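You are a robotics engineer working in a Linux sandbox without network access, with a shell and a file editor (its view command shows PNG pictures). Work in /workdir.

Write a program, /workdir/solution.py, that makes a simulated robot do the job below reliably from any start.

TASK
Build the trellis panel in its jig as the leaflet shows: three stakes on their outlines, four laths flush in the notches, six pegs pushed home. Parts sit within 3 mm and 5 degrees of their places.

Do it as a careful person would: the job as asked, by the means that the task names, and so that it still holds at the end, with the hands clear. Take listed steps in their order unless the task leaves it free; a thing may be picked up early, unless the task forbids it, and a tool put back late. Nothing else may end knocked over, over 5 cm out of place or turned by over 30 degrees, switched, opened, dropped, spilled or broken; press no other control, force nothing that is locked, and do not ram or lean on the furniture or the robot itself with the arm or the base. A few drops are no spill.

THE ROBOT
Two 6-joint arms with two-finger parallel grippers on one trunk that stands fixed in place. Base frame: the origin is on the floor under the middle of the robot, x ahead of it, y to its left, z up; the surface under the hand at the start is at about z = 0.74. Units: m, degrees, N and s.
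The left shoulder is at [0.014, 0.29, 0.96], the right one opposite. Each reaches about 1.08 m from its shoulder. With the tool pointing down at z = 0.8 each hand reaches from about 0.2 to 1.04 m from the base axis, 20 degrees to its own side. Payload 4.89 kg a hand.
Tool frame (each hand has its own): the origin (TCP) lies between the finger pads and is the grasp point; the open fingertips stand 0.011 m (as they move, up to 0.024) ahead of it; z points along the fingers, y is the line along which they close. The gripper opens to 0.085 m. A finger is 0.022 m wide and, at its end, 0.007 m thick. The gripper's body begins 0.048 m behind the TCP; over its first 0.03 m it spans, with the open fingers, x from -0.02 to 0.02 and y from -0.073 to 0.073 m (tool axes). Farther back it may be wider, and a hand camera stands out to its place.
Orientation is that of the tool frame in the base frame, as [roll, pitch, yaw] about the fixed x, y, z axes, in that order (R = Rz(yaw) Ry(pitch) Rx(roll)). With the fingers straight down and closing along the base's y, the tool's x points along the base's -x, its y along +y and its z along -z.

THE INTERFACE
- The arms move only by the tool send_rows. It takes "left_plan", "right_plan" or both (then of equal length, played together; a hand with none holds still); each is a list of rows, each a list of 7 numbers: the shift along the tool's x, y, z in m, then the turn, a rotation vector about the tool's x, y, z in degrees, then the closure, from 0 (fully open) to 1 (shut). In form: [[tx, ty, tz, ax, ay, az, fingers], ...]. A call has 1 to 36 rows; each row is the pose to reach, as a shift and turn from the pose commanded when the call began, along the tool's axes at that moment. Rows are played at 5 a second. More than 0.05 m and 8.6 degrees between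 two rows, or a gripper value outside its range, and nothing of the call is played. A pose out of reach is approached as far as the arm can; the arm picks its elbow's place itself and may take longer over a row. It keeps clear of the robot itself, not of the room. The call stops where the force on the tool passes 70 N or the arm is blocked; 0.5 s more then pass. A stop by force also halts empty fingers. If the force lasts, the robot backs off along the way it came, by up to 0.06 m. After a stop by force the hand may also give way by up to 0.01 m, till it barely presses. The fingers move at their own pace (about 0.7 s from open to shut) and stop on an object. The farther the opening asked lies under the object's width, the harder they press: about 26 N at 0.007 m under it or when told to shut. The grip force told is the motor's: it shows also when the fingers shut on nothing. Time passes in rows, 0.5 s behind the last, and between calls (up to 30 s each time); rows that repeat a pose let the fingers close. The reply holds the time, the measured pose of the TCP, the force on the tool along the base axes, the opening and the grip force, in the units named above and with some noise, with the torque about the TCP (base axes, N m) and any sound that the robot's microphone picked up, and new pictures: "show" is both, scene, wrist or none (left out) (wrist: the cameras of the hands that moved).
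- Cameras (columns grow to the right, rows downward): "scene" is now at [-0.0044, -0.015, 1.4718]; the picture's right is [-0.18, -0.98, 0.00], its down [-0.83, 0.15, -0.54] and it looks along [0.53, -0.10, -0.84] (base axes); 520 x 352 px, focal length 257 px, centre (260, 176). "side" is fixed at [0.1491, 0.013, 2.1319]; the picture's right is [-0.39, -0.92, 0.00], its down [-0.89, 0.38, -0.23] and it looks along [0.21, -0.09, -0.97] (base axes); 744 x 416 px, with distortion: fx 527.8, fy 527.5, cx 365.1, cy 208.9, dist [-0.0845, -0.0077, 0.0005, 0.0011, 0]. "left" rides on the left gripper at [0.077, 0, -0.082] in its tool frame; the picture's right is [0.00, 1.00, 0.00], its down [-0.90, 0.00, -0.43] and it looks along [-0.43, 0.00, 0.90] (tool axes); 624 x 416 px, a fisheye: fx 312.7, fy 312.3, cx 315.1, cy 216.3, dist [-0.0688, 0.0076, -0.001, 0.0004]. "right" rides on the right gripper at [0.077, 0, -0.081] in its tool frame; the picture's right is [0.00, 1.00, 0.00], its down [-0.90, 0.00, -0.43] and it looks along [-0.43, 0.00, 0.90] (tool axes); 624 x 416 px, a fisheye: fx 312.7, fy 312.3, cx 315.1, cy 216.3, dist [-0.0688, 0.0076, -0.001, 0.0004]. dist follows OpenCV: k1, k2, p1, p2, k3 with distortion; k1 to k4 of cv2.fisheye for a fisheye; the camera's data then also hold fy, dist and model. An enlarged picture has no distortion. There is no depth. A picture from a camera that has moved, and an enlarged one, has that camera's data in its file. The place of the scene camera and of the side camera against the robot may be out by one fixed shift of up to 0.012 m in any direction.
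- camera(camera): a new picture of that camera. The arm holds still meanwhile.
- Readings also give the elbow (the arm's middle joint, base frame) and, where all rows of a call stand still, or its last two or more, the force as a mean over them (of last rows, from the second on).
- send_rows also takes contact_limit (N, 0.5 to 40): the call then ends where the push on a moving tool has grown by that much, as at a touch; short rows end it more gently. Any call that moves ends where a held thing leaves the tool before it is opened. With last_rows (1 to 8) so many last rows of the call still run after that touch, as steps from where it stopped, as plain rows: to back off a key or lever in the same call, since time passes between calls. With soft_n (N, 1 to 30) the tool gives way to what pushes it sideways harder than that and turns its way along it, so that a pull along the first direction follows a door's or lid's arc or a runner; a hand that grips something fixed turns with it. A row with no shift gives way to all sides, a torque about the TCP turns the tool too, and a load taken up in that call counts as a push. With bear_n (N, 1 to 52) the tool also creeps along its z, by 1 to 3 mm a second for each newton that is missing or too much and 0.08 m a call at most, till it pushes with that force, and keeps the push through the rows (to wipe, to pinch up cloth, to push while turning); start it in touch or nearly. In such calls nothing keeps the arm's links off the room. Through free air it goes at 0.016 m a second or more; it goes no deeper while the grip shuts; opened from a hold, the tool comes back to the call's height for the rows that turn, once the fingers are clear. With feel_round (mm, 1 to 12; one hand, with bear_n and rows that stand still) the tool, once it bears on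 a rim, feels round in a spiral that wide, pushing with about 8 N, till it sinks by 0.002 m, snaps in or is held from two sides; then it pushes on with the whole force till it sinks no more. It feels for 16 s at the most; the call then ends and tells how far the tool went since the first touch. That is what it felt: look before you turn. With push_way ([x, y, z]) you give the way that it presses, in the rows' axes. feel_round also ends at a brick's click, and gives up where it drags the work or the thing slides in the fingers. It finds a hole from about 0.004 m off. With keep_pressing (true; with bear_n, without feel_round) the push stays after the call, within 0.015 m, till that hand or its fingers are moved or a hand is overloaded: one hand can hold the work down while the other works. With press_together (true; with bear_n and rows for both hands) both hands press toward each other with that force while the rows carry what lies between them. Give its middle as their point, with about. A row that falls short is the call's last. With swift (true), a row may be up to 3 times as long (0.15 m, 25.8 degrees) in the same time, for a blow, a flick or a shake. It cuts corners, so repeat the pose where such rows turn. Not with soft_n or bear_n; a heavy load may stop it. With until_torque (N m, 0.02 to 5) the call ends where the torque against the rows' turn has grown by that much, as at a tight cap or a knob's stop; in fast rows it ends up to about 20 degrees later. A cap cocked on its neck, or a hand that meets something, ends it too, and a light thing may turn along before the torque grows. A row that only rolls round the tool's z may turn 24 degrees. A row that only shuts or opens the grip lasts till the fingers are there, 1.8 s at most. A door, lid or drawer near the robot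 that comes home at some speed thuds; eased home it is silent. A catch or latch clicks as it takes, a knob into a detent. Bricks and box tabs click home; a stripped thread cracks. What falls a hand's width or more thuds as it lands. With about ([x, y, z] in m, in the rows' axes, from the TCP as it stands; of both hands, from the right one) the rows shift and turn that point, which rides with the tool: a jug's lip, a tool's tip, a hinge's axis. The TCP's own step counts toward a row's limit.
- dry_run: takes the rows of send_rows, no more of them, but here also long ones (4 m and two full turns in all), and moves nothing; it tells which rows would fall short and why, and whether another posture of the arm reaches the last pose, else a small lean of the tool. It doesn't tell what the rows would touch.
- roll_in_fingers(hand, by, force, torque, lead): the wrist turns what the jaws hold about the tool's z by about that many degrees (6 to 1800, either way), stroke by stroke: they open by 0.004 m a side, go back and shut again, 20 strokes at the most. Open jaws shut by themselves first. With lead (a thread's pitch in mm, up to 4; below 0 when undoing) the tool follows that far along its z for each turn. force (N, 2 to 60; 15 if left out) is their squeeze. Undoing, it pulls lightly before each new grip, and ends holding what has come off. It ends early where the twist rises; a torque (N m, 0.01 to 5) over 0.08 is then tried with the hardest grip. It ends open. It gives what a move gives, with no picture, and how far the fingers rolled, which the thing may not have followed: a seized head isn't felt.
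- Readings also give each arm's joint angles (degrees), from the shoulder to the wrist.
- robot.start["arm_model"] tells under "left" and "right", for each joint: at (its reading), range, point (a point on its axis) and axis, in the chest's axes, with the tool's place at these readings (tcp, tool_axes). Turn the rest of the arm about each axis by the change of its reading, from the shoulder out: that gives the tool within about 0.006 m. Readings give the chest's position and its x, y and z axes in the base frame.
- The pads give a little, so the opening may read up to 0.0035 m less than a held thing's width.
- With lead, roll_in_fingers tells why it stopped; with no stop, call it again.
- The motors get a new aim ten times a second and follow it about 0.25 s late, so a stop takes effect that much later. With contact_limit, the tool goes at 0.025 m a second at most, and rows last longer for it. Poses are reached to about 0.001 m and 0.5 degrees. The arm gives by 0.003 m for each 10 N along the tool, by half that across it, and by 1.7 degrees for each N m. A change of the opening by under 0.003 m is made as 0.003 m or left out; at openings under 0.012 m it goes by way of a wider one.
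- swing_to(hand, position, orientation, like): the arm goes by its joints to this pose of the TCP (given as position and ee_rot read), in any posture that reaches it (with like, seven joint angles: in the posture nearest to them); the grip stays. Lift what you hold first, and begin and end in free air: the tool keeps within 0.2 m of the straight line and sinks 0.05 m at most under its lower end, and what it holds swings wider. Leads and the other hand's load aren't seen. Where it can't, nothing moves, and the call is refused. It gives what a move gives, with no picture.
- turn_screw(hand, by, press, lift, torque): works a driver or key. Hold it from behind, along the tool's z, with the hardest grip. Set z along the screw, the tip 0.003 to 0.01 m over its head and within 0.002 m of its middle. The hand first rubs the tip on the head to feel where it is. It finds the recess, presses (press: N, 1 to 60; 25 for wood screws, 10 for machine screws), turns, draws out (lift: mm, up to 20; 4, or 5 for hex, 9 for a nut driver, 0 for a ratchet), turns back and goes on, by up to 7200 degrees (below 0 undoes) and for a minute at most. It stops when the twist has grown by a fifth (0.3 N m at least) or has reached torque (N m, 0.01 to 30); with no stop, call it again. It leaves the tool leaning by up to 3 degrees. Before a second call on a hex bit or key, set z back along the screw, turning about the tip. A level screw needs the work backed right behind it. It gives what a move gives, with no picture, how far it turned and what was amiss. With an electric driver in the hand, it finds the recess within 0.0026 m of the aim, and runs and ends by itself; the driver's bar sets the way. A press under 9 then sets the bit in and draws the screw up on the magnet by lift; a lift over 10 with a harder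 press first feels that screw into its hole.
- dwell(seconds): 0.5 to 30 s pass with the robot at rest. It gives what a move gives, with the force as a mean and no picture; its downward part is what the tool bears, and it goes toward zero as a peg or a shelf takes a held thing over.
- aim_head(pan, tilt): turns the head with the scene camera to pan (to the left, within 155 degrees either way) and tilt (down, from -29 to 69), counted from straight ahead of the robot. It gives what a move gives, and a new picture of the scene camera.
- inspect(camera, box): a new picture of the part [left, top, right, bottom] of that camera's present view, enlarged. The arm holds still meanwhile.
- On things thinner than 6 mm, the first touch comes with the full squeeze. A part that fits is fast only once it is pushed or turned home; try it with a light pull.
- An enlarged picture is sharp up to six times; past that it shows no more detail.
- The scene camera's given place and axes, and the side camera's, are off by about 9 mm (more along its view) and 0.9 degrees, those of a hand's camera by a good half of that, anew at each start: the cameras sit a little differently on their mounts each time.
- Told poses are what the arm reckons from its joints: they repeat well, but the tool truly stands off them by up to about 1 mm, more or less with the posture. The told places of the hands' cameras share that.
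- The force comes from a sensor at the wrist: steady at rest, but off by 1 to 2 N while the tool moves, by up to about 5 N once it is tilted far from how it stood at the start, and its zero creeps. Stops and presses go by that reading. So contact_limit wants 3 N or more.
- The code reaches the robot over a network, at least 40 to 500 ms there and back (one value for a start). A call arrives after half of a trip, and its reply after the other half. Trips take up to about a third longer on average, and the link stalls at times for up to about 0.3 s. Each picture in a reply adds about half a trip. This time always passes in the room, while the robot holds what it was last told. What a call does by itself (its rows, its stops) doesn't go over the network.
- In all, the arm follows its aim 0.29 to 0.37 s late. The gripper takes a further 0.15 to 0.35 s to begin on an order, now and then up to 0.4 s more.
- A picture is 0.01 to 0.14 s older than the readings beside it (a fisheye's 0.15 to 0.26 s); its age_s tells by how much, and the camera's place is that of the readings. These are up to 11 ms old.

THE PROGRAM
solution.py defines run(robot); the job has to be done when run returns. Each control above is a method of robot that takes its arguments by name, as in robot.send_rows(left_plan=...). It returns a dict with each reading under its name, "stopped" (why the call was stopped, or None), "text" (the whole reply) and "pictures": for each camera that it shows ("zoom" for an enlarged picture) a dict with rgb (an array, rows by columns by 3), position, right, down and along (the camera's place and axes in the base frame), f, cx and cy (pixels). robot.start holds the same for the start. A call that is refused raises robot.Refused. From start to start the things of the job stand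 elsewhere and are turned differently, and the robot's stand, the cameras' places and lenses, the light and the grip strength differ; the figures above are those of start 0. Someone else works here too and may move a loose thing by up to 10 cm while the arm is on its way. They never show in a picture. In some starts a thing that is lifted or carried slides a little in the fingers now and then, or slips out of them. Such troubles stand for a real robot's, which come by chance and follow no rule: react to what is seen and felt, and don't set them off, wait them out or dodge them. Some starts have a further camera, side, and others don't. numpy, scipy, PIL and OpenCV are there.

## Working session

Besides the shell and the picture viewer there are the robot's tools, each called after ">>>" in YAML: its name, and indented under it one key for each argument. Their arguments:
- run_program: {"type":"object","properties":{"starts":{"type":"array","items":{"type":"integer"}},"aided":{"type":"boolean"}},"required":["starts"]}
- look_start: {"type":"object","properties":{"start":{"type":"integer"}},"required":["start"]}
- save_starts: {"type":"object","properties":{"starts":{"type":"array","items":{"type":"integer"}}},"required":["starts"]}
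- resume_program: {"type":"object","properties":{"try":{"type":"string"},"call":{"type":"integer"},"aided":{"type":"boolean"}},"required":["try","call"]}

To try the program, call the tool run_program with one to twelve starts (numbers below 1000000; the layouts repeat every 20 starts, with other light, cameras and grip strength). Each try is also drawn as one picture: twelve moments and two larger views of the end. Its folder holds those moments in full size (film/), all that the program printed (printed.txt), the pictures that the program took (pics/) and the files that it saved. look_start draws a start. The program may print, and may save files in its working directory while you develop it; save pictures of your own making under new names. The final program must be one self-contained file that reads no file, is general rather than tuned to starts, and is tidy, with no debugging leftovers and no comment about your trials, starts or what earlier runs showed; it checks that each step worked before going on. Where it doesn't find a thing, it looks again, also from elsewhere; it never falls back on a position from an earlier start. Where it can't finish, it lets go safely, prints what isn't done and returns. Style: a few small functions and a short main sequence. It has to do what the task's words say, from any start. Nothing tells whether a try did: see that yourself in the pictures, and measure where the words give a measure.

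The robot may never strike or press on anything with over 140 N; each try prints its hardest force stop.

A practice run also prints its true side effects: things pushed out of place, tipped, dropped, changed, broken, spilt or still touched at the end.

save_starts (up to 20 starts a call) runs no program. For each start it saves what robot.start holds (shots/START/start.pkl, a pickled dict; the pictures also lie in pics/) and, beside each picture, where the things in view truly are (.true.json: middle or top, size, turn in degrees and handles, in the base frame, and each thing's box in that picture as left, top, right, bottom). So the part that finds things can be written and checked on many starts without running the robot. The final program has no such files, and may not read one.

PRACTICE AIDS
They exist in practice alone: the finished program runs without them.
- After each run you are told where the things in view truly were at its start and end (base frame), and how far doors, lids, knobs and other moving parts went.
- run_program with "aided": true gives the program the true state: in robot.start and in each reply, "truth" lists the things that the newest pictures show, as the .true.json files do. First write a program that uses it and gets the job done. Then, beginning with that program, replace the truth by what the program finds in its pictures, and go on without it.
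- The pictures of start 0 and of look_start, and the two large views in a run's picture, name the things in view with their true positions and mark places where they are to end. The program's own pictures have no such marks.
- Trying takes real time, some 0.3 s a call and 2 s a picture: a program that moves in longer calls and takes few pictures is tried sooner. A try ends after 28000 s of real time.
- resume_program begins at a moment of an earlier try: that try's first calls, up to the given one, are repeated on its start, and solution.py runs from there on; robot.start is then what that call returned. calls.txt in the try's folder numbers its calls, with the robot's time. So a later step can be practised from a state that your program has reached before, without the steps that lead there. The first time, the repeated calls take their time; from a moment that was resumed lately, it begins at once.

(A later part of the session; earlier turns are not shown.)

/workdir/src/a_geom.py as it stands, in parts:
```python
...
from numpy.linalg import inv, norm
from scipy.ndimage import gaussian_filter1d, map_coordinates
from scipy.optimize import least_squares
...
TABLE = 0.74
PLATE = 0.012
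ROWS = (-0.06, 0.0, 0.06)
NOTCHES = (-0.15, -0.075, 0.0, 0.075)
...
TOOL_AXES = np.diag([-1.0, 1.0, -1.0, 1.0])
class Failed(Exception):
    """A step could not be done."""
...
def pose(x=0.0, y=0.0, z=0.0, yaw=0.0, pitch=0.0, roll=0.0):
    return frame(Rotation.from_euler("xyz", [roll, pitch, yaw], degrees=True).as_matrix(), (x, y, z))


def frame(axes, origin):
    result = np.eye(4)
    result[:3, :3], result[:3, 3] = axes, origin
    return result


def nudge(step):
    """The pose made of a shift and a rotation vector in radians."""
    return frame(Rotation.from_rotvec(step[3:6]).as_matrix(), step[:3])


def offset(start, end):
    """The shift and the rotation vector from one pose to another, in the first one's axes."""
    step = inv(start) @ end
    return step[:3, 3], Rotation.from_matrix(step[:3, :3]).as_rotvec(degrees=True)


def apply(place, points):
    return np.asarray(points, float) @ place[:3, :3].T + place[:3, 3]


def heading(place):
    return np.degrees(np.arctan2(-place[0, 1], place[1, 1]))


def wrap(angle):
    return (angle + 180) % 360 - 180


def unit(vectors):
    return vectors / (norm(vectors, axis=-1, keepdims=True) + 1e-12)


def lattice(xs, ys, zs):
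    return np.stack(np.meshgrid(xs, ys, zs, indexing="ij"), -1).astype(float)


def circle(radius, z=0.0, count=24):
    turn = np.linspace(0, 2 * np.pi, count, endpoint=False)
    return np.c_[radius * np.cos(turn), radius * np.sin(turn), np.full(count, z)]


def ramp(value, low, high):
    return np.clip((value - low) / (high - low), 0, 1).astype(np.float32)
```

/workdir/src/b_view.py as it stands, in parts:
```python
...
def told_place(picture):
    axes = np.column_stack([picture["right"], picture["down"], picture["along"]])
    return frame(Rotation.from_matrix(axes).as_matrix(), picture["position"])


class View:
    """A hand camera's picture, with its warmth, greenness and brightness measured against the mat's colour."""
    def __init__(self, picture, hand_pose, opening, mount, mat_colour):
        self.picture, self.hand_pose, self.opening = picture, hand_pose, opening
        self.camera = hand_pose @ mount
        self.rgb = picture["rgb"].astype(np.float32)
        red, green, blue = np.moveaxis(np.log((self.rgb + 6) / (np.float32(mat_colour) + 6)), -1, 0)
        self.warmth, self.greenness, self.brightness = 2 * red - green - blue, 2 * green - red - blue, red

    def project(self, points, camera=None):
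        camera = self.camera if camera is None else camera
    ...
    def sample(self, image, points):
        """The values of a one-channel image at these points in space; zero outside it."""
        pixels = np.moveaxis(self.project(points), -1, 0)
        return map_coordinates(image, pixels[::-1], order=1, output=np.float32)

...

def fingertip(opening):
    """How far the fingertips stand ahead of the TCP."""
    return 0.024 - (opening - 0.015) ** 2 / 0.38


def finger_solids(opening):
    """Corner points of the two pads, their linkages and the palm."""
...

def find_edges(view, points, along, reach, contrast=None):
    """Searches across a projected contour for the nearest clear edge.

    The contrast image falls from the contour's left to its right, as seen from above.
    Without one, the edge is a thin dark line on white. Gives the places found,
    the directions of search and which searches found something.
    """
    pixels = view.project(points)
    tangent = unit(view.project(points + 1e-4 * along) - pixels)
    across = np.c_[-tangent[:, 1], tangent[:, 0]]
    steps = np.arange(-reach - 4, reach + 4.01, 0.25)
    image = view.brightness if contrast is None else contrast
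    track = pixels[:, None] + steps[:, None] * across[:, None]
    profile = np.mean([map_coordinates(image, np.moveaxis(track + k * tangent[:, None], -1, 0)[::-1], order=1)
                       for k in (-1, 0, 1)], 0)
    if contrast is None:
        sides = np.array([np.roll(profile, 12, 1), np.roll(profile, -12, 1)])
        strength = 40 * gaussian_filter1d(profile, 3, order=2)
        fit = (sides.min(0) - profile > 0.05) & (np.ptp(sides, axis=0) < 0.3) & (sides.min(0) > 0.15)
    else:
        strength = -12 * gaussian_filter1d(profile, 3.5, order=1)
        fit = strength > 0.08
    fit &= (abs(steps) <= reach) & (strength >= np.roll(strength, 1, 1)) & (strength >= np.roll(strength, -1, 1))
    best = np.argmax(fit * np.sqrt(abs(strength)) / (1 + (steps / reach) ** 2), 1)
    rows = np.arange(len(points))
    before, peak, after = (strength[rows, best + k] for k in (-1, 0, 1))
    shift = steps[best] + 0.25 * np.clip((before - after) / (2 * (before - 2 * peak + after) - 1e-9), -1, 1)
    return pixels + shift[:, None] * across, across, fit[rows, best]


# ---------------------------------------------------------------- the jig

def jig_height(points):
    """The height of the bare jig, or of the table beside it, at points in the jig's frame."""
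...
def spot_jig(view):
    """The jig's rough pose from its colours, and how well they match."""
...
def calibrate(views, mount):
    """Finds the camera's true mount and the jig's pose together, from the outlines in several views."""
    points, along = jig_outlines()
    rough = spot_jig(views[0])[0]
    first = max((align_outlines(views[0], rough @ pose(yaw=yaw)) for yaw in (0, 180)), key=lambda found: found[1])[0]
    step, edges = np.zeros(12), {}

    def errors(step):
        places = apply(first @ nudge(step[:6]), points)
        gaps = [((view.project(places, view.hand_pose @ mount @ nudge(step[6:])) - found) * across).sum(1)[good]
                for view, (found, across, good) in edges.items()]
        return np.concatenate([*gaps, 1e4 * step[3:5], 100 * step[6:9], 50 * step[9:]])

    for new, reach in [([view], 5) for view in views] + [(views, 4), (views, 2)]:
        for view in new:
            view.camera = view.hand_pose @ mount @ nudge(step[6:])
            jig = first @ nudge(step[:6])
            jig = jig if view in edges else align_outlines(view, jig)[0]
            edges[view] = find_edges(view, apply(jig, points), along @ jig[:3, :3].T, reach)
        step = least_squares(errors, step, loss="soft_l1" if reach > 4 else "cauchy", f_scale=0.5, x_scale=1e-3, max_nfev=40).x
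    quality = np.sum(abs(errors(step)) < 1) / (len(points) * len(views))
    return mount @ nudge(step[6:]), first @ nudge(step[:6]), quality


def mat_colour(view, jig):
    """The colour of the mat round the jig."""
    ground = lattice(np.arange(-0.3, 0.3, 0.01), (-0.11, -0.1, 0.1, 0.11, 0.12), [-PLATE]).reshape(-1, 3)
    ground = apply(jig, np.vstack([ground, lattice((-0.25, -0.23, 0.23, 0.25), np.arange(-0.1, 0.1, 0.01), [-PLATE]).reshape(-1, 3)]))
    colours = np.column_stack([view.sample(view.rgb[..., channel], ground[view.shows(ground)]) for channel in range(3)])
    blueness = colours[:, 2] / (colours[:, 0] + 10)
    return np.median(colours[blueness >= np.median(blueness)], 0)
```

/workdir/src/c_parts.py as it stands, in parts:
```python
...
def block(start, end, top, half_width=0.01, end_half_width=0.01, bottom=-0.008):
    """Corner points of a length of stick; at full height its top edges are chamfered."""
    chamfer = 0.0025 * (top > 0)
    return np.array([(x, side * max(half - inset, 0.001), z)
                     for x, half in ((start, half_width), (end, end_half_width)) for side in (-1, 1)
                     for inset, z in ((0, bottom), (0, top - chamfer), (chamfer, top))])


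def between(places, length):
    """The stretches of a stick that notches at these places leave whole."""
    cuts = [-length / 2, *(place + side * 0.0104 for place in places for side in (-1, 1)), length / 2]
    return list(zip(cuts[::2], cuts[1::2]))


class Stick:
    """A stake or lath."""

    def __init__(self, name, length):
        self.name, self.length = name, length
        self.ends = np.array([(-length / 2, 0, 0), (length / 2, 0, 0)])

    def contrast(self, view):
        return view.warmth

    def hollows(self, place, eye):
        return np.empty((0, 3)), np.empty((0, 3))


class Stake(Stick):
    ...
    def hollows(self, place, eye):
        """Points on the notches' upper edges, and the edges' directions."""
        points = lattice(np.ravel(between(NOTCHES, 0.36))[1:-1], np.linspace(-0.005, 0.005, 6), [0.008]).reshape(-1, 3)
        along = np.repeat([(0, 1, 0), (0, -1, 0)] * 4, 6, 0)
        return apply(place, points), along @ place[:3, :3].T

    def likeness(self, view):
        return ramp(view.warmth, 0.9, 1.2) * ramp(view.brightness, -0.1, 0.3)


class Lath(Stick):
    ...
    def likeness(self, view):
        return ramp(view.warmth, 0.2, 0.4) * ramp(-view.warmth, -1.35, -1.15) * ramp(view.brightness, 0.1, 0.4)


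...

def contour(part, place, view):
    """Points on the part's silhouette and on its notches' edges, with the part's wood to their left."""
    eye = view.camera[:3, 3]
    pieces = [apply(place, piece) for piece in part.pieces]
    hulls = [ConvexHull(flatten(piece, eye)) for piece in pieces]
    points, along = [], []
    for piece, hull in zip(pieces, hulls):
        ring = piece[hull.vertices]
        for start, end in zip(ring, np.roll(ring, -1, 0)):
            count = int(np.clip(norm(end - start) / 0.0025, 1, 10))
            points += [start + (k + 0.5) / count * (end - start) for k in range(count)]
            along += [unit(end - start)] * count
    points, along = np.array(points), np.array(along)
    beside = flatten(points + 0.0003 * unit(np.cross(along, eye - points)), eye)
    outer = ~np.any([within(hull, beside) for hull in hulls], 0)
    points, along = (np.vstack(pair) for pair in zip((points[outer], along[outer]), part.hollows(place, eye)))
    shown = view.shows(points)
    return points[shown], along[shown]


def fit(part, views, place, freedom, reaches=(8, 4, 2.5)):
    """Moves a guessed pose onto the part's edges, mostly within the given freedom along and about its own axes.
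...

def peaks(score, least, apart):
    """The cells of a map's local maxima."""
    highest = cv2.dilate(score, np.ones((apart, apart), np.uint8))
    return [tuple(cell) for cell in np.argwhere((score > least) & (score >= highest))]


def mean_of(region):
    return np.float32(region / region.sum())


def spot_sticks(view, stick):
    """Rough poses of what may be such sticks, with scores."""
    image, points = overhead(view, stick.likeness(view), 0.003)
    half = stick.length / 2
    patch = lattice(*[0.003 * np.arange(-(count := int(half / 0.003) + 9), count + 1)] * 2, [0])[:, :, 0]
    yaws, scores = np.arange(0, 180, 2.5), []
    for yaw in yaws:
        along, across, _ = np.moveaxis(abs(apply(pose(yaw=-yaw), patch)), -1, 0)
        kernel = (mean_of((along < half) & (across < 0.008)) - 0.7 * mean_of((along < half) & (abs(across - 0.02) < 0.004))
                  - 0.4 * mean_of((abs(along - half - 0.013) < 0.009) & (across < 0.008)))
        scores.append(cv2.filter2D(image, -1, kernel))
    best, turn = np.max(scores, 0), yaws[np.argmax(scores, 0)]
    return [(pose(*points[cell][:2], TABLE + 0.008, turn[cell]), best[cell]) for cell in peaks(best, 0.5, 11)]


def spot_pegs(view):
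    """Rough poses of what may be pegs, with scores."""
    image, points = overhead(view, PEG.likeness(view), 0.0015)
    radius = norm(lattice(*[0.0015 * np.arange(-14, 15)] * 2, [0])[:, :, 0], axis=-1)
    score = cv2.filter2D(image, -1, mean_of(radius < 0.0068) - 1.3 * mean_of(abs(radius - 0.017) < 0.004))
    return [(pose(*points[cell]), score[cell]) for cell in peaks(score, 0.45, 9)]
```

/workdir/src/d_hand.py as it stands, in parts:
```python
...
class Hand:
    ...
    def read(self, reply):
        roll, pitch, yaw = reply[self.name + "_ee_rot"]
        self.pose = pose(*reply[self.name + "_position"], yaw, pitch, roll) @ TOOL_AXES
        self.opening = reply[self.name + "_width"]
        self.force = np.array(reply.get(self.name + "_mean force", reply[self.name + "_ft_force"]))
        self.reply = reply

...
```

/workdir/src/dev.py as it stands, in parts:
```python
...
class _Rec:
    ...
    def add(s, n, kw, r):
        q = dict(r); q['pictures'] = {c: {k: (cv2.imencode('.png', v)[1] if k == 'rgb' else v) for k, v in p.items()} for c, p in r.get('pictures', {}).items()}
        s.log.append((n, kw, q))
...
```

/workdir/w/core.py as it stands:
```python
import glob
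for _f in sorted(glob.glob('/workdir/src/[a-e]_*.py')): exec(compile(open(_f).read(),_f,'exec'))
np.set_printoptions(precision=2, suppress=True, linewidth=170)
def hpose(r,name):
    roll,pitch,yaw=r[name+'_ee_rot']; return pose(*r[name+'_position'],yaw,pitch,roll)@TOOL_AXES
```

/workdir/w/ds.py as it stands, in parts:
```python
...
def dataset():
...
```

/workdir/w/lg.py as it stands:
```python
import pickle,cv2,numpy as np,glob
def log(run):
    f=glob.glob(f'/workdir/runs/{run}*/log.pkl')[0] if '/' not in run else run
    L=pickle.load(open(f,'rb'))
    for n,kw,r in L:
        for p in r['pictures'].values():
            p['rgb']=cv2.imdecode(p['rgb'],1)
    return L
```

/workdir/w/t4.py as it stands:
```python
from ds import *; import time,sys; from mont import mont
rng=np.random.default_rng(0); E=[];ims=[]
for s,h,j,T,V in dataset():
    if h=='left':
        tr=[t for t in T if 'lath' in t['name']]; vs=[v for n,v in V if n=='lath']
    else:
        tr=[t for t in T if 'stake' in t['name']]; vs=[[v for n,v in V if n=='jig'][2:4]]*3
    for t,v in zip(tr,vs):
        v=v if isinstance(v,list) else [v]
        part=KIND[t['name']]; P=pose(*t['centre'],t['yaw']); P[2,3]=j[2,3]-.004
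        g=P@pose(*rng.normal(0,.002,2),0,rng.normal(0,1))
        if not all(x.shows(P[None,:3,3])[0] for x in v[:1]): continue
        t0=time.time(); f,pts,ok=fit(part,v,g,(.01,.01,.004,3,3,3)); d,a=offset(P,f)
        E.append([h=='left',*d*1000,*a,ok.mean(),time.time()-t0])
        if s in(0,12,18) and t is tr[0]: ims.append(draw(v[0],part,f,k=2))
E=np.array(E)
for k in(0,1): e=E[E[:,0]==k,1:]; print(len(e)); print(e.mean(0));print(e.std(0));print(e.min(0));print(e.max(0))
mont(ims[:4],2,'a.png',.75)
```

View /workdir/w/a.png

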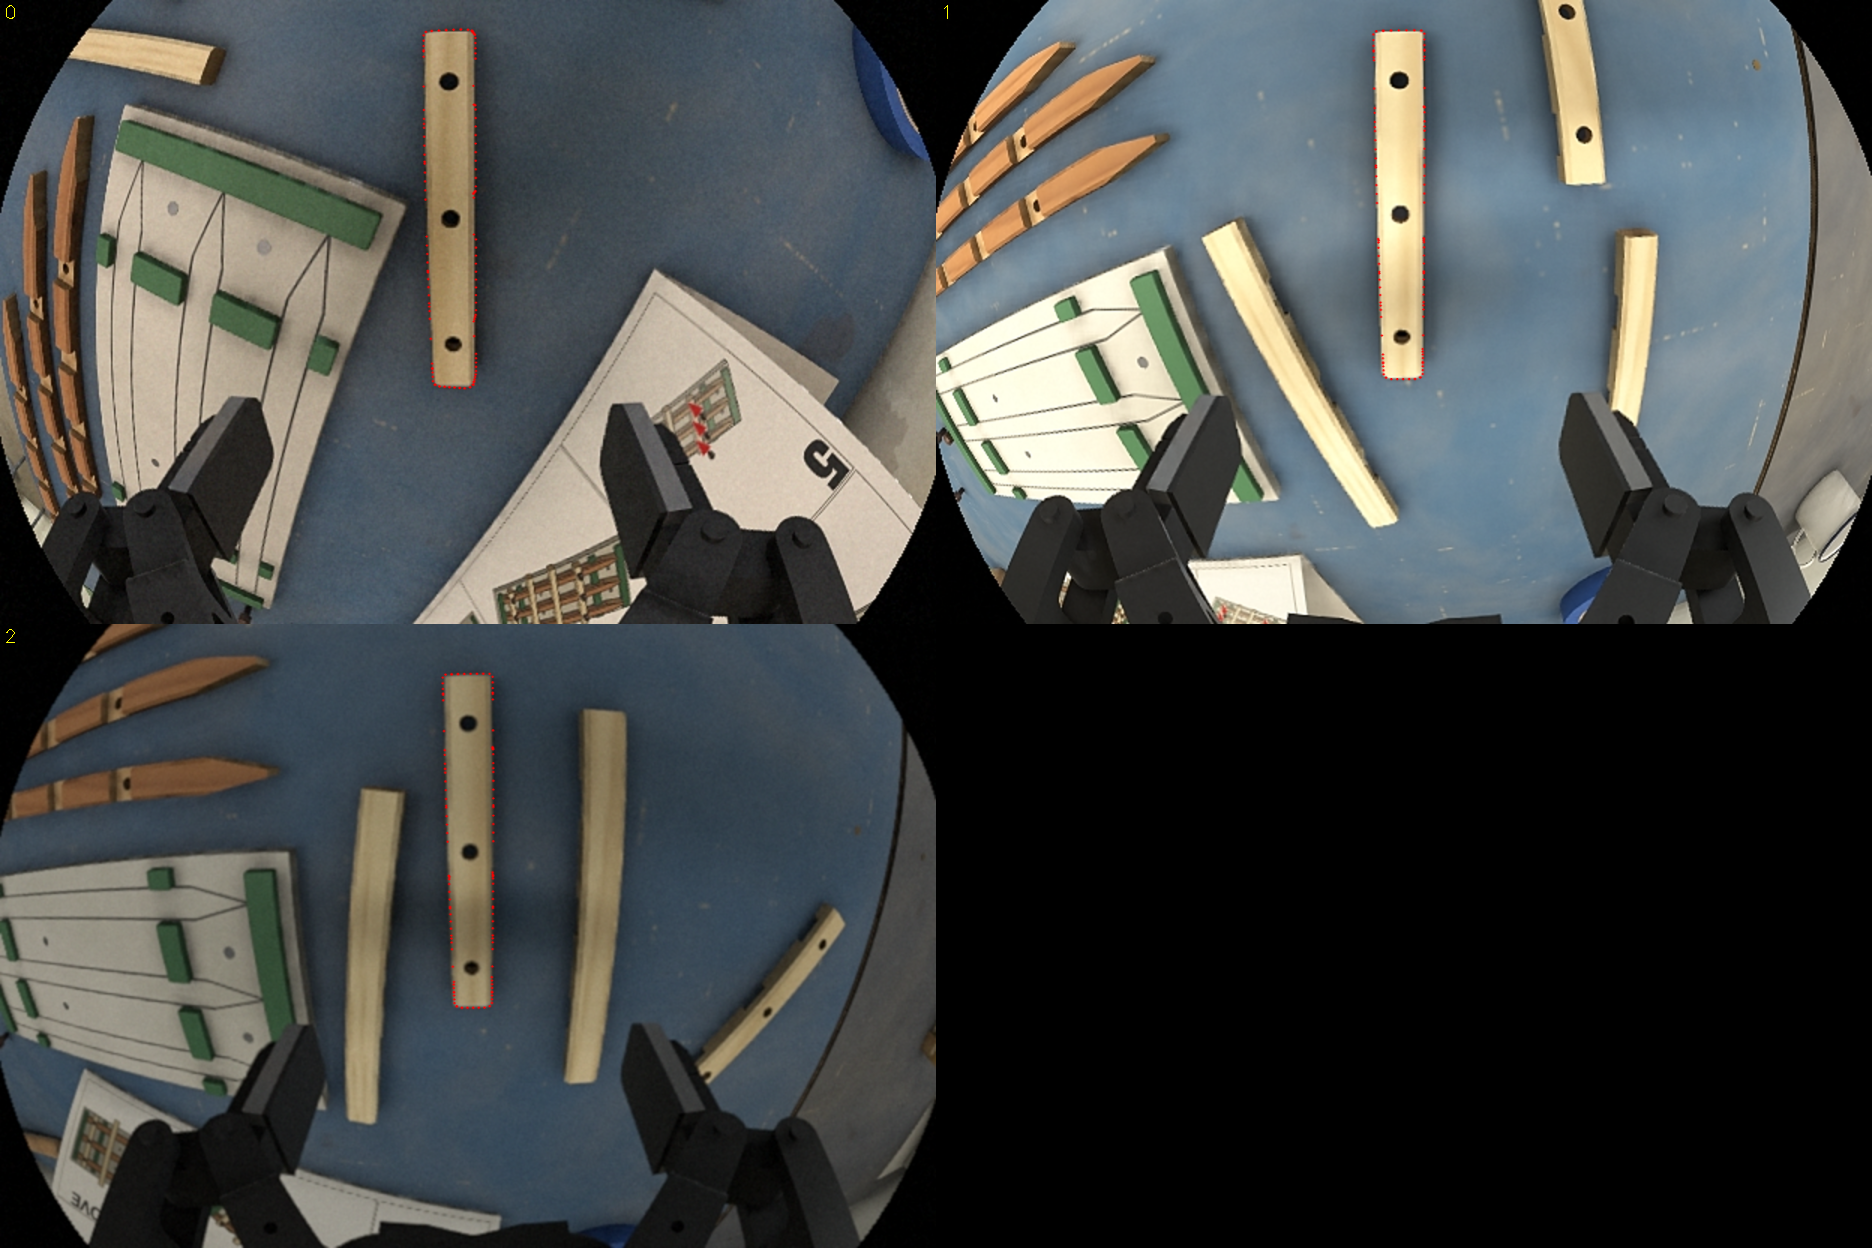

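```bash
cd /workdir; python - <<'E'
s=open('src/b_view.py').read()
i=s.index("def find_edges("); j=s.index("# ---------------------------------------------------------------- the jig")
s=s[:i]+'''def crosswise(view, points, along):
    """The pixels of points on a contour, and the directions from its left to its right there."""
    pixels = view.project(points)
    tangent = unit(view.project(points + 1e-4 * along) - pixels)
    return pixels, tangent[:, ::-1] * (-1, 1)


def profiles(image, pixels, across, steps):
    """The image's values across a contour, averaged a little along it."""
    track = pixels[:, None] + steps[:, None] * across[:, None]
    tangent = across[:, None, ::-1] * (1, -1)
    return np.mean([map_coordinates(image, np.moveaxis(track + k * tangent, -1, 0)[::-1], order=1) for k in (-1, 0, 1)], 0)


def nearest_peak(strength, clear, steps, reach):
    """Where each profile has its nearest strong peak, and whether it has one."""
    clear &= (abs(steps) <= reach) & (strength >= np.roll(strength, 1, 1)) & (strength >= np.roll(strength, -1, 1))
    rows = np.arange(len(strength))
    best = np.argmax(clear * np.sqrt(abs(strength)) / (1 + (steps / reach) ** 2), 1)
    before, peak, after = (strength[rows, best + k] for k in (-1, 0, 1))
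    shift = steps[best] + 0.25 * np.clip((before - after) / (2 * (before - 2 * peak + after) - 1e-9), -1, 1)
    return shift[:, None], clear[rows, best]


def find_lines(view, points, along, reach):
    """Searches across a contour for a thin dark line. Gives the pixels found, the way searched and the hits."""
    pixels, across = crosswise(view, points, along)
    steps = np.arange(-reach - 4, reach + 4.01, 0.25)
    profile = profiles(view.brightness, pixels, across, steps)
    sides = np.array([np.roll(profile, 12, 1), np.roll(profile, -12, 1)])
    clear = (sides.min(0) - profile > 0.05) & (np.ptp(sides, axis=0) < 0.3) & (sides.min(0) > 0.15)
    shift, hits = nearest_peak(gaussian_filter1d(profile, 3, order=2), clear, steps, reach)
    return pixels + shift * across, across, hits


def find_edges(view, points, along, reach, contrast):
    """Like find_lines, for an edge where the contrast image falls; it lies where the two colours mix evenly."""
    pixels, across = crosswise(view, points, along)
    steps = np.arange(-reach - 4, reach + 4.01, 0.25)
    fall = -12 * gaussian_filter1d(profiles(contrast, pixels, across, steps), 3.5, order=1)
    shift, hits = nearest_peak(fall, fall > 0.08, steps, reach)
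    pixels = pixels + shift * across
    for half in (2.5, 2.0):
        steps = np.linspace(-half, half, 12)
        colours = np.dstack([profiles(view.rgb[..., channel], pixels, across, steps) for channel in range(3)])
        colours -= colours[:, -1:]
        share = (colours * colours[:, :1]).sum(-1) / ((colours[:, :1] ** 2).sum(-1) + 1e-6)
        pixels = pixels + (np.clip(share, 0, 1).mean(1, keepdims=True) - 0.5) * 2.2 * half * across
    return pixels, across, hits


'''+s[j:]
s=s.replace("edges[view] = find_edges(","edges[view] = find_lines(")
open('src/b_view.py','w').write(s)
E
cd w; python t4.py
```

```text
4
[ 1.51 -1.58 -1.91 -1.51  0.73  0.03  0.62  0.07]
[2.   1.19 2.2  2.81 1.82 0.8  0.05 0.01]
[-0.48 -2.89 -5.36 -4.66 -0.63 -1.    0.56  0.05]
[ 4.09 -0.14  0.28  1.84  3.86  1.26  0.67  0.08]
64
[-0.2   0.03  1.78  0.39  0.39 -0.05  0.99  0.03]
[1.27 0.38 0.94 1.41 1.13 0.29 0.01 0.  ]
[-4.36 -0.97  0.02 -3.   -2.15 -0.69  0.97  0.03]
[3.11 0.85 4.01 2.91 2.35 0.53 1.   0.04]
```

```bash
cd /workdir/w; cat > t5.py <<'E'
from ds import *; import time,sys; from mont import mont
def spot_leaflet(view, jig):
    image, points = overhead(view, ramp(view.warmth,0.2,0.4)*ramp(view.brightness, 0.05, 0.3), 0.004, TABLE)
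    image[jig_height(apply(inv(jig), points)*(.93,.87,1)) >= 0] = 0
    patch = lattice(*[0.004 * np.arange(-60, 61)] * 2, [0])[:, :, 0]
    results=[]
    for yaw in range(-30, 31, 2):
        back, aside, _ = np.moveaxis(apply(pose(yaw=-yaw), patch), -1, 0)
        face = (abs(back - 0.02) < 0.02) & (abs(aside) < 0.21)
        score = cv2.filter2D(image, -1, mean_of(face) - mean_of(~face & (abs(back) < 0.028) & (abs(aside) < 0.25)))
        results.append((pose(*points[np.unravel_index(score.argmax(), score.shape)], yaw), score.max()))
    return max(results, key=lambda r: r[1])
def overhead(view, image, cell, z):
    span = np.arange(-1.3, 1.3, cell / (view.camera[2, 3] - TABLE)) * (view.camera[2, 3] - TABLE)
    points = lattice(view.camera[0, 3] + span, view.camera[1, 3] + span, [z])[:, :, 0]
    return view.sample(image, points), points
for s,h,j,T,V in dataset():
    if h=='left': continue
    t=[t for t in T if t['name']=='leaflet'][0]; tr=pose(*t['centre'],t['yaw']+90)@pose(-.0965)
    o=[]
    for v in ([v for n,v in V if n=='survey'][2],V[0][1]):
        p,sc=spot_leaflet(v,j); o+=[offset(tr,p)[0][:2]*1000,round(heading(p)-heading(tr)),round(float(sc),2)]
    print(s,(tr[:2,3]-j[:2,3])*1000,round(heading(tr)),*o,[ (t['size'],t['foot_top_z']) for t in T if 'mallet' in t['name']])
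E
python t5.py
```

```text
0 [213.39  16.49] 2 [ 5.27 -3.84] 0 0.96 [ 0.99 10.04] 0 0.83 []Traceback (most recent call last):
  File "/workdir/w/t5.py", line 19, in <module>
    t=[t for t in T if t['name']=='leaflet'][0]; tr=pose(*t['centre'],t['yaw']+90)@pose(-.0965)
      ~~~~~~~~~~~~~~~~~~~~~~~~~~~~~~~~~~~~~~^^^
IndexError: list index out of range
```

```bash
cd /workdir/w; sed -i "s/    t=\[t for t in T if t\['name'\]=='leaflet'\]\[0\];/    from truth import truth; T=T+truth(s)\n    if not any(t['name']=='leaflet' for t in T): print(s,'none'); T=T+[dict(name='leaflet',centre=j[:3,3]+(.0965,0,0),yaw=-90)]\n    t=[t for t in T if t['name']=='leaflet'][0];/" t5.py; python t5.py | cut -c1-170
```

```text
0 [213.39  16.49] 2 [ 5.27 -3.84] 0 0.96 [ 0.99 10.04] 0 0.83 []
1 none
1 [0. 0.] 0 [209.3   47.91] -8 0.83 [-498.33  148.95] 18 0.86 []
2 [147.17  56.03] -4 [  2.71 -12.37] 0 0.77 [-533.14  -14.12] 22 0.87 []
3 [185.05  59.68] 4 [  3.87 -77.91] 0 0.81 [-619.11    5.5 ] 16 0.86 []
4 none
4 [0. 0.] 0 [-353.98  305.73] 16 0.77 [-533.03  408.79] 0 0.86 []
5 none
5 [0. 0.] 0 [-343.4  -288.11] -16 0.74 [-497.51  239.24] 18 0.83 []
6 [130.67 106.54] 3 [-458.22  218.43] 13 0.72 [-607.58   47.09] 17 0.88 []
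7 [172.19   8.58] 4 [  3.43 -40.87] 0 0.85 [-590.22  214.67] 14 0.88 []
8 none
8 [0. 0.] 0 [164.27  15.06] -8 0.81 [-438.53  138.72] 20 0.89 []
9 [183.57  20.19] 3 [  2.25 -28.09] 1 0.86 [-564.42  202.21] 15 0.85 []
11 [172.29 107.71] -13 [-415.93 -495.94] -3 0.76 [ 353.82 -282.08] 13 0.86 []
12 [180.14 -18.15] 5 [ 3.07 19.9 ] 1 0.74 [-1.13 13.62] 1 0.85 [([0.307, 0.115, 0.061], [0.74, 0.801]), ([0.307, 0.115, 0.061], [0.74, 0.801])]
13 [129.88  98.75] 2 [  2.21 -67.8 ] 0 0.7 [ -0.57 124.63] -2 0.87 []
15 [197.72  68.74] -10 [  3.83 -19.62] 0 0.87 [-680.52  225.13] 10 0.87 []
18 [168.31 135.8 ] -16 [-543.17   32.64] 28 0.72 [-693.28 -114.69] 36 0.88 []
19 [132.75 -16.49] 1 [ 2.06 59.76] 1 0.74 [-1.99 14.24] -1 0.91 []
```

```bash
cd /workdir; python - <<'E'
s=open('src/c_parts.py').read()
i=s.index("def overhead("); j=s.index("def peaks(")
s=s[:i]+s[j:]
i=s.index("def mean_of("); j=s.index("def spot_sticks(")
s=s[:i]+s[j:]
s=s.replace("stick.likeness(view), 0.003)","stick.likeness(view), 0.003, TABLE + 0.014)").replace("PEG.likeness(view), 0.0015)","PEG.likeness(view), 0.0015, TABLE + 0.014)")
s=s.replace("peaks(best, 0.5, 11)","peaks(best, 0.6, 11)").replace("peaks(score, 0.45, 9)","peaks(score, 0.55, 9)")
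open('src/c_parts.py','w').write(s)
s=open('src/b_view.py').read()
s=s.replace("def fingertip(",'''def overhead(view, image, cell, height):
    """The image as a map of a level plane round the camera, and the map's points."""
    span = np.arange(-1.3 * (view.camera[2, 3] - TABLE), 1.3 * (view.camera[2, 3] - TABLE), cell)
    points = lattice(view.camera[0, 3] + span, view.camera[1, 3] + span, [height])[:, :, 0]
    return view.sample(image, points), points


def mean_of(region):
    return np.float32(region / region.sum())


def fingertip(''')
s+='''

def spot_leaflet(view, jig):
    """The middle of the foot of the leaflet that stands behind the jig, with x pointing back."""
    paper = ramp(view.warmth, 0.2, 0.4) * ramp(view.brightness, 0.05, 0.3)
    image, points = overhead(view, paper, 0.004, TABLE)
    image[jig_height(0.9 * apply(inv(jig), points)) >= 0] = 0
    behind = (points[..., 0] > jig[0, 3] + 0.08) & (abs(points[..., 1] - jig[1, 3]) < 0.25)
    patch = lattice(*[0.004 * np.arange(-64, 65)] * 2, [0])[:, :, 0]
    results = []
    for yaw in range(-30, 31, 2):
        back, aside, _ = np.moveaxis(apply(pose(yaw=-yaw), patch), -1, 0)
        face = (abs(back - 0.012) < 0.012) & (abs(aside) < 0.21)
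        score = behind * cv2.filter2D(image, -1, mean_of(face) - mean_of(~face & (abs(back) < 0.024) & (abs(aside) < 0.25)))
        results.append((pose(*points[np.unravel_index(score.argmax(), score.shape)], yaw), score.max()))
    return max(results, key=lambda result: result[1])[0]
'''
open('src/b_view.py','w').write(s)
E
cd w; python - <<'E'
from lg import *
L=log('007'); print(L[0][2]['arm_model']['left']); print(L[0][2]['arm_model']['right']['range'])
E
```

```text
{'at': [-2.72, 11.96, 0.0, 93.31, 105.21, 90.08, -2.79], 'range': [[-170.0, 170.0], [-95.0, 112.0], [0.0, 0.0], [2.0, 164.0], [-66.0, 273.0], [-170.0, 170.0], [-175.0, 175.0]], 'point': [[0.06, 0.42, 0.0], [0.0666, 0.2822, 0.0], [0.0666, 0.2822, 0.0], [0.1483, 0.4172, 0.4158], [0.526, 0.4351, 0.3126], [0.5321, 0.3083, 0.3126], [0.6318, 0.3132, 0.2125]], 'axis': [[0.0, 0.0, -1.0], [-0.0475, 0.9989, 0.0], [0.0, 0.0, 0.0], [-0.0475, 0.9989, 0.0], [0.0475, -0.9989, 0.0], [0.9989, 0.0475, -0.001], [0.001, -0.0014, 1.0]], 'slides': [False, False, False, False, False, False, False], 'tcp': [0.6317, 0.3134, 0.0704], 'tool_axes': [[-1.0, 0.0011, 0.001], [0.0011, 1.0, 0.0014], [-0.001, 0.0014, -1.0]]}
[[-170.0, 170.0], [-95.0, 112.0], [0.0, 0.0], [2.0, 164.0], [-66.0, 273.0], [-170.0, 170.0], [-175.0, 175.0]]
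```

```bash
cd /workdir; cat > src/d_hand.py <<'E'


# ---------------------------------------------------------------- the arms

def hand_points(opening):
    """Points on the hand's fingers, body, camera and wrist."""
    tip = -fingertip(opening)
    pads = [lattice(np.linspace(-0.012, 0.012, 7), side * (opening / 2 + np.array([0.001, 0.004, 0.008])), [tip])
            for side in (-1, 1)]
    camera = lattice((-0.105, -0.06), (-0.025, 0.025), (0.07, 0.115))
    wrist = [circle(0.045, z, 8) for z in (0.1, 0.15, 0.2, 0.25)]
    return np.vstack([points.reshape(-1, 3) for points in (*pads, *finger_solids(opening), camera, *wrist)])


def aimed(point, distance, yaw=0.0, pitch=0.0, roll=0.0):
    """The hand's pose from which its camera sees a point from that far, a little above the picture's middle."""
    return pose(*point, yaw, pitch, roll) @ pose(0.077 - 0.2 * distance, 0, 0.98 * distance - 0.082)


class Hand:
    """One arm with its gripper and camera."""

    def __init__(self, robot, name):
        self.robot, self.name = robot, name
        self.read(robot.start)
        self.closure = 0.0
        self.shoulder = np.add(robot.start["chest position"], robot.start["arm_model"][name]["point"][0])
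        self.home = pose(0.42, np.copysign(0.62, self.shoulder[1]), TABLE + 0.34)
        self.mount = inv(self.pose) @ told_place(robot.start["pictures"][name])
        self.mat_colour = np.full(3, 90.0)
        self.jig = None

    def read(self, reply):
        roll, pitch, yaw = reply[self.name + "_ee_rot"]
        self.pose = pose(*reply[self.name + "_position"], yaw, pitch, roll) @ TOOL_AXES
        self.opening = reply[self.name + "_width"]
        self.force = np.array(reply.get(self.name + "_mean force", reply[self.name + "_ft_force"]))
        self.reply = reply

    def stretch(self, place):
        """The distance from shoulder to wrist, and the bearing of the arm's plane, for a pose of the hand."""
        wrist = apply(place, (0, 0, 0.242)) - self.shoulder
        out = np.sqrt(max(wrist[0] ** 2 + wrist[1] ** 2 - 0.134 ** 2, 0))
        bearing = np.arctan2(wrist[1], wrist[0]) + np.copysign(np.arctan2(0.134, out), self.shoulder[1])
        return np.hypot(max(out - 0.1, 0), wrist[2]), np.degrees(bearing)

    def reaches(self, place):
        distance, bearing = self.stretch(place)
        return 0.16 < distance < 0.8 and abs(wrap(heading(place) - bearing)) < 160

    def path(self, start, goal, step):
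        """Poses along a straight line; the wrist turns the way that its stops allow."""
        turns = [self.stretch(end)[1] + wrap(heading(end) - self.stretch(end)[1]) for end in (start, goal)]
        leans = [pose(yaw=-turn)[:3, :3] @ end[:3, :3] for turn, end in zip(turns, (start, goal))]
        lean = Rotation.from_matrix(leans[0].T @ leans[1]).as_rotvec()
        shift = goal[:3, 3] - start[:3, 3]
        count = int(max(norm(shift) / step, (abs(turns[1] - turns[0]) + np.degrees(norm(lean))) / 7)) + 1
        return [pose(*start[:3, 3] + share * shift, turns[0] + share * (turns[1] - turns[0]))
                @ frame(leans[0], 0) @ nudge(np.r_[0, 0, 0, share * lean])
                for share in np.arange(1, count + 1) / count]

    def play(self, poses, **options):
        """Goes through the poses; false if something stopped the hand."""
        for first in range(0, len(poses), 24):
            start = self.pose @ TOOL_AXES
            rows = [[*map(float, np.concatenate(offset(start, place @ TOOL_AXES))), self.closure]
                    for place in poses[first:first + 24]]
            self.read(self.robot.send_rows(**{self.name + "_plan": rows}, **options))
            if self.reply["stopped"]:
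                return False
        return True

    def move(self, goal, step=0.04, rest=0, **options):
        return self.play(self.path(self.pose, goal, step) + [goal] * rest, **options)

    def settle(self, goal, step=0.02):
        """Goes to the goal and takes out what error is left."""
        for _ in range(4):
            self.move(goal, step, rest=2)
            shift, turn = offset(self.pose, goal)
            if norm(shift) < 0.00025 and norm(turn) < 0.16:
                break

    def feel(self, goal, limit=4.0, step=0.0015):
        """Creeps toward the goal till it touches something; gives the distance left."""
        self.move(goal, step, contact_limit=limit)
        return norm(offset(self.pose, goal)[0])

    def rise(self, height, step=0.015):
        self.move(pose(z=height) @ self.pose, step)

    def set_fingers(self, opening):
        closure = float(np.clip(1 - opening / 0.0853, 0, 1))
        if closure != self.closure:
            self.closure = closure
            self.play([self.pose] * 3)

    def look(self):
        self.play([self.pose] * 2, show="wrist")
        return View(self.reply["pictures"][self.name], self.pose, self.opening, self.mount, self.mat_colour)
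E
python - <<'E'
s=open('/workdir/src/c_parts.py').read()
i=s.index("class Stick:"); j=s.index("def contour(")
s=s[:i]+'''class Part:
    """A kind of part. Its shape is a list of convex pieces."""

    def __init__(self, name, pieces):
        self.name, self.pieces = name, pieces
        self.corners = np.vstack(pieces)

    def marks(self):
        """Points on edges within the silhouette, and the edges' directions."""
        return np.empty((0, 3)), np.empty((0, 3))


class Stick(Part):
    """A stake or lath."""

    width, viewing_distance = 0.02, 0.27
    freedom, play_in_hand = (0.01, 0.01, 0.01, 5, 5, 5), (0.01, 0.0015, 0.003, 0.7, 3, 1)

    def __init__(self, name, pieces):
        super().__init__(name, pieces)
        self.half = self.corners[:, 0].max()

    def contrast(self, view):
        return view.warmth

    def spot(self, view):
        """Rough poses of what may be such sticks, with scores."""
        image, points = overhead(view, self.likeness(view), 0.003, TABLE + 0.014)
        count = int(self.half / 0.003) + 9
        patch = lattice(*[0.003 * np.arange(-count, count + 1)] * 2, [0])[:, :, 0]
        yaws, scores = np.arange(0, 180, 2.5), []
        for yaw in yaws:
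            along, across, _ = np.moveaxis(abs(apply(pose(yaw=-yaw), patch)), -1, 0)
            body, ends = along < self.half, abs(along - self.half - 0.013) < 0.009
            kernel = (mean_of(body & (across < 0.008)) - 0.7 * mean_of(body & (abs(across - 0.02) < 0.004))
                      - 0.4 * mean_of(ends & (across < 0.008)))
            scores.append(cv2.filter2D(image, -1, kernel))
        best, turn = np.max(scores, 0), yaws[np.argmax(scores, 0)]
        return [(pose(*points[cell][:2], TABLE + 0.008, turn[cell]), best[cell]) for cell in peaks(best, 0.6, 11)]

    def guesses(self, views, rough):
        return [rough @ pose(shift, 0, z, yaw) for yaw in (0, 180) for shift in (0, -0.012, 0.012) for z in (0, 0.012)]

    def keys(self, points):
        """The groups of contour points that all have to match: the whole and each end."""
        return [abs(points[:, 0]) < 1, points[:, 0] > self.half - 0.001, points[:, 0] < 0.001 - self.half]

    def grips(self, place):
        """Poses of the hand that would take the stick where it lies, with their costs."""
        reach = min(self.half - 0.012, 0.1)
        return [(place @ pose(yaw=yaw) @ pose(along, 0, 0.019), 20 * abs(along - self.hold))
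                for yaw in (0, 180) for along in self.hold + 0.0075 * np.arange(-10, 20) if abs(along) < reach]


class Stake(Stick):
    hold, turns = -0.0375, (0,)

    def __init__(self):
        blocks = [block(start, min(end, 0.14), 0.008) for start, end in between(NOTCHES, 0.36)]
        super().__init__("stake", [block(-0.18, 0.14, 0), block(0.14, 0.18, 0.008, 0.01, 0.002), *blocks])

    def marks(self):
        points = lattice(np.ravel(between(NOTCHES, 0.36))[1:-1], np.linspace(-0.005, 0.005, 6), [0.008])
        return points.reshape(-1, 3), np.repeat([(0, 1, 0), (0, -1, 0)] * 4, 6, 0)

    def likeness(self, view):
        return ramp(view.warmth, 0.9, 1.2) * ramp(view.brightness, -0.1, 0.3)

    def keys(self, points):
        return [abs(points[:, 0]) < 1, points[:, 0] > 0.15, points[:, 0] < -0.179]


class Lath(Stick):
    hold, turns = -0.03, (0, 180)

    def __init__(self, name, length):
        blocks = [block(start, end, 0.008, bottom=-0.007) for start, end in between(ROWS, length)]
        super().__init__(name, [block(-length / 2, length / 2, 0.008, bottom=0), *blocks])

    def likeness(self, view):
        return ramp(view.warmth, 0.2, 0.4) * ramp(-view.warmth, -1.35, -1.15) * ramp(view.brightness, 0.1, 0.4)


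class Peg(Part):
    width, viewing_distance, turns = 0.014, 0.17, range(0, 360, 15)
    freedom, play_in_hand = (0.01, 0.01, 0.01, 20, 20, 1), (0.003, 0.003, 0.003, 5, 5, 1)

    def __init__(self):
        super().__init__("peg", [np.vstack([circle(0.007, 0), circle(0.007, 0.0113), circle(0.0043, 0.014)]),
                                 np.vstack([circle(0.004, 0), circle(0.004, -0.0115), circle(0.0025, -0.014)])])

    def contrast(self, view):
        return view.warmth - 0.5 * view.brightness

    def likeness(self, view):
        return ramp(view.warmth, 0.45, 0.75) * ramp(-view.brightness, -0.55, -0.3)

    def spot(self, view):
        image, points = overhead(view, self.likeness(view), 0.0015, TABLE + 0.014)
        radius = norm(lattice(*[0.0015 * np.arange(-14, 15)] * 2, [0])[:, :, 0], axis=-1)
        score = cv2.filter2D(image, -1, mean_of(radius < 0.0068) - 1.3 * mean_of(abs(radius - 0.017) < 0.004))
        return [(pose(*points[cell]), score[cell]) for cell in peaks(score, 0.55, 9)]

    def guesses(self, views, rough):
        """The head is where all views show a peg's colour; the shank may point any way from it."""
        span = np.arange(-0.03, 0.03, 0.0015)
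        space = lattice(rough[0, 3] + span, rough[1, 3] + span, TABLE + 0.03 + span)
        solid = np.min([view.sample(self.likeness(view), space) for view in views], 0)
        score = gaussian_filter(solid, 2.5, mode="constant") - 6 * norm((space - rough[:3, 3])[..., :2], axis=-1)
        head = space[np.unravel_index(score.argmax(), score.shape)]
        leans = [(0, 0), (0, 180), *itertools.product(range(0, 360, 45), (35, 90))]
        return [pose(*head, yaw, pitch) @ pose(z=-0.006) for yaw, pitch in leans]

    def keys(self, points):
        return [points[:, 2] > 0, points[:, 2] < -0.002]

    def grips(self, place):
        head, axis = apply(place, (0, 0, 0.007)), place[:3, 2]
        bearing = np.degrees(np.arctan2(axis[1], axis[0]))
        if axis[2] > 0.99:
            stances = [(yaw, 0) for yaw in self.turns]
        else:
            stances = itertools.product((bearing, bearing + 180), (0, -15, 15, -30, 45, 58))
        return [(pose(*head, yaw, pitch) @ pose(-along, 0, 0.0185), 60 * abs(along))
                for yaw, pitch in stances for along in (0, -0.0075, 0.0075)]


STAKE, DRILLED_LATH, LONG_LATH, PEG = Stake(), Lath("drilled lath", 0.166), Lath("long lath", 0.21), Peg()


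'''+s[j:s.index("def spot_sticks(")].rstrip()+"\n"
s=s.replace('''    points, along = (np.vstack(pair) for pair in zip((points[outer], along[outer]), part.hollows(place, eye)))
''','''    marks, ways = part.marks()
    points, along = np.vstack([points[outer], apply(place, marks)]), np.vstack([along[outer], ways @ place[:3, :3].T])
''')
s+='''

def best_fit(part, views, guesses, freedom, whole=True):
    """The best of the fits from these guesses, and the share of its contour that matches where it matches least."""
    def rated(guess, reaches):
        place, points, hits = fit(part, views, guess, freedom, reaches)
        shares = [hits[group].mean() for group in part.keys(points) if group.any()] if whole else [hits.mean()]
        return place, min(shares), np.mean(shares)

    tried = sorted((rated(guess, (8, 4)) for guess in guesses), key=lambda result: -result[2])
    return max((rated(result[0], (6, 3, 2)) for result in tried[:3]), key=lambda result: result[2])[:2]
'''
open('/workdir/src/c_parts.py','w').write(s)
s=open('/workdir/src/a_geom.py').read()
s=s.replace("import gaussian_filter1d,","import gaussian_filter, gaussian_filter1d,")
open('/workdir/src/a_geom.py','w').write(s)
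E
cat > src/e_cell.py <<'E'


# ---------------------------------------------------------------- the workplace

SIGHTS = ((0, 0.27, 0, 15, 0), (0, 0.2, 0, -22, 0), (0.08, 0.17, -30, 0, 15), (0.04, 0.19, -80, -20, 0),
          (0, 0.2, -90, 10, 0), (-0.08, 0.17, 30, 0, -15), (-0.04, 0.19, 80, -20, 0), (0, 0.2, 90, 25, 0))
NO_LOAD = np.empty((0, 3))


class Cell:
    """The two hands, what stands in their way, and the parts that are built in so far."""

    def __init__(self, robot):
        self.hands = [Hand(robot, "left"), Hand(robot, "right")]
        self.leaflet, self.built, self.last_seen = pose(x=2), [], np.array([0.4, 0, TABLE])

    @property
    def jig(self):
        return self.hands[0].jig

    def allows(self, hand, place, points):
        """Whether the hand reaches the pose with these points of it clear of the leaflet."""
        back, aside, up = apply(inv(self.leaflet) @ place, points).T
        inside = (abs(aside) < 0.23) & (up < 0.28) & (abs(back - 0.0965) < 0.104 - 0.364 * up)
        return hand.reaches(place) and not inside.any()

    def near(self, hand, place):
        """The nearest allowed pose at the same height."""
        points = hand_points(hand.opening)
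        ways = unit((apply(place, (0, 0, 0.242)) - hand.shoulder) * (1, 1, 0)), np.array([1, 0, 0])
        shifted = (pose(*shift * way) @ place for shift in sorted(np.arange(-0.5, 0.3, 0.01), key=abs) for way in ways)
        return next((option for option in shifted if self.allows(hand, option, points)), hand.pose)

    def travel(self, hand, goal, load=NO_LOAD):
        """Takes the hand up, across and down to the goal, with the other hand out of its way."""
        for other in self.hands:
            if other is not hand and goal is not hand.home and norm(offset(other.pose, other.home)[0]) > 0.02:
                self.travel(other, other.home)
        points = np.vstack([hand_points(hand.opening), load])

        def lifted(place, x=None):
            rise = max(TABLE + 0.055 - apply(place, points)[:, 2].min(), 0)
            return pose(0 if x is None else x - place[0, 3], 0, rise) @ place

        start, end = lifted(hand.pose), lifted(goal)
        stops = [[start, end]] + [[start, lifted(start, x), lifted(end, x), end] for x in (0.56, 0.48, 0.42)]
        routes = [[lifted(place) for leg in zip(route, route[1:]) for place in hand.path(*leg, 0.04)] for route in stops]
        route = min(routes, key=lambda route: sum(not self.allows(hand, place, points) for place in route))
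        if start[2, 3] > hand.pose[2, 3] + 0.002:
            hand.move(start, 0.02)
        if not (hand.play(route) and (end[2, 3] < goal[2, 3] + 0.001 or hand.move(goal, 0.02))):
            raise Failed(f"the {hand.name} hand was stopped on its way: {hand.reply['stopped']}")

    def look_from(self, hand, place):
        hand.set_fingers(0.085) if hand.pose[2, 3] > TABLE + 0.1 else None
        self.travel(hand, self.near(hand, place))
        hand.set_fingers(0.085)
        return hand.look()

    def get_bearings(self):
        """Finds the jig and the leaflet, and calibrates both hands' cameras on the jig."""
        for hand in self.hands:
            hand.move(self.near(hand, pose(*hand.pose[:2, 3], TABLE + 0.36)))
            self.travel(hand, hand.home)
        for hand in self.hands:
            for y in (0, -0.2, 0.2):
                view = self.look_from(hand, aimed((0.62, y, TABLE), 0.48, 0, 10))
                jig, match = spot_jig(view)
                if match < 0.6:
                    continue
                hand.mat_colour, centre = mat_colour(view, jig), jig[:3, 3]
                self.leaflet = spot_leaflet(self.look_from(hand, aimed(centre + (0.1, 0.04, 0), 0.46, 0, 10)), jig)
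                views = [self.look_from(hand, aimed(centre + (-0.02, aside, 0), *sight)) for aside, *sight in SIGHTS]
                mount, jig, quality = calibrate(views, hand.mount)
                note("calibrated", hand.name, jig[:3, 3] * 1000, heading(jig), quality, self.leaflet[:3, 3], heading(self.leaflet))
                if quality > 0.66:
                    hand.mount, hand.jig = mount, jig
                    break
            else:
                raise Failed(f"the {hand.name} hand's camera can't make out the jig")

    def nearest_hand(self, point):
        return self.hands[int(point[1] < 0)]

    def candidates(self, part):
        """Rough poses of loose parts: the convincing ones as they are seen, then None, then the doubtful ones."""
        lookouts = self.jig[:3, 3] + lattice((-0.16, 0.04), (-0.34, 0, 0.34), [-PLATE]).reshape(-1, 3)
        doubtful = []
        for point in sorted(lookouts, key=lambda point: norm(point - self.last_seen)):
            view = self.look_from(self.nearest_hand(point), aimed(point, 0.38, 0, 10))
            for rough, score in sorted(part.spot(view), key=lambda found: -found[1]):
                if not any(norm(offset(self.jig @ seat, rough)[0][:2]) < 0.02 and kind is part for kind, seat in self.built):
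                    if score > 0.84:
                        yield rough
                    else:
                        doubtful.append((rough, score))
        yield None
        for rough, _ in sorted(doubtful, key=lambda found: -found[1])[:12]:
            yield rough

    def examine(self, part, rough):
        """Looks at a spot from three sides; gives the part's pose there, or None, and the views."""
        hand = self.nearest_hand(rough[:3, 3])
        views = [self.look_from(hand, aimed(rough[:3, 3], part.viewing_distance, yaw, -18)) for yaw in (70, 0, -70)]
        place, match = best_fit(part, views, part.guesses(views, rough), part.freedom)
        note("examined", part.name, place[:3, 3] * 1000, heading(place), place[2, :3], match)
        return place if match > 0.55 else None, views

    def floor(self, views, points):
        """How high things may stand under these points: the jig and the panel are known, bare mat is seen."""
        ground = points * (1, 1, 0) + (0, 0, TABLE)
        bare = np.max([view.sample(view.mat, ground) for view in views], 0) > 0.5
        local = apply(inv(self.jig), ground)
        height = TABLE + PLATE + jig_height(local)
        height[(height < TABLE + 0.001) & ~bare] = TABLE + 0.028
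        for part, seat in self.built:
            top = part.corners.max(0)
            under = np.all(abs(apply(inv(seat), local)[..., :2]) < top[:2], -1)
            height[under] = np.maximum(height[under], TABLE + PLATE + seat[2, 3] + top[2])
        return height
E
python - <<'E'
s=open('/workdir/src/b_view.py').read()
s=s.replace("2 * green - red - blue, red\n","2 * green - red - blue, red\n        self.mat = ramp(-abs(self.warmth), -0.36, -0.2) * ramp(-self.greenness, -0.36, -0.2)\n")
open('/workdir/src/b_view.py','w').write(s)
E
```

```text
(no output)
```

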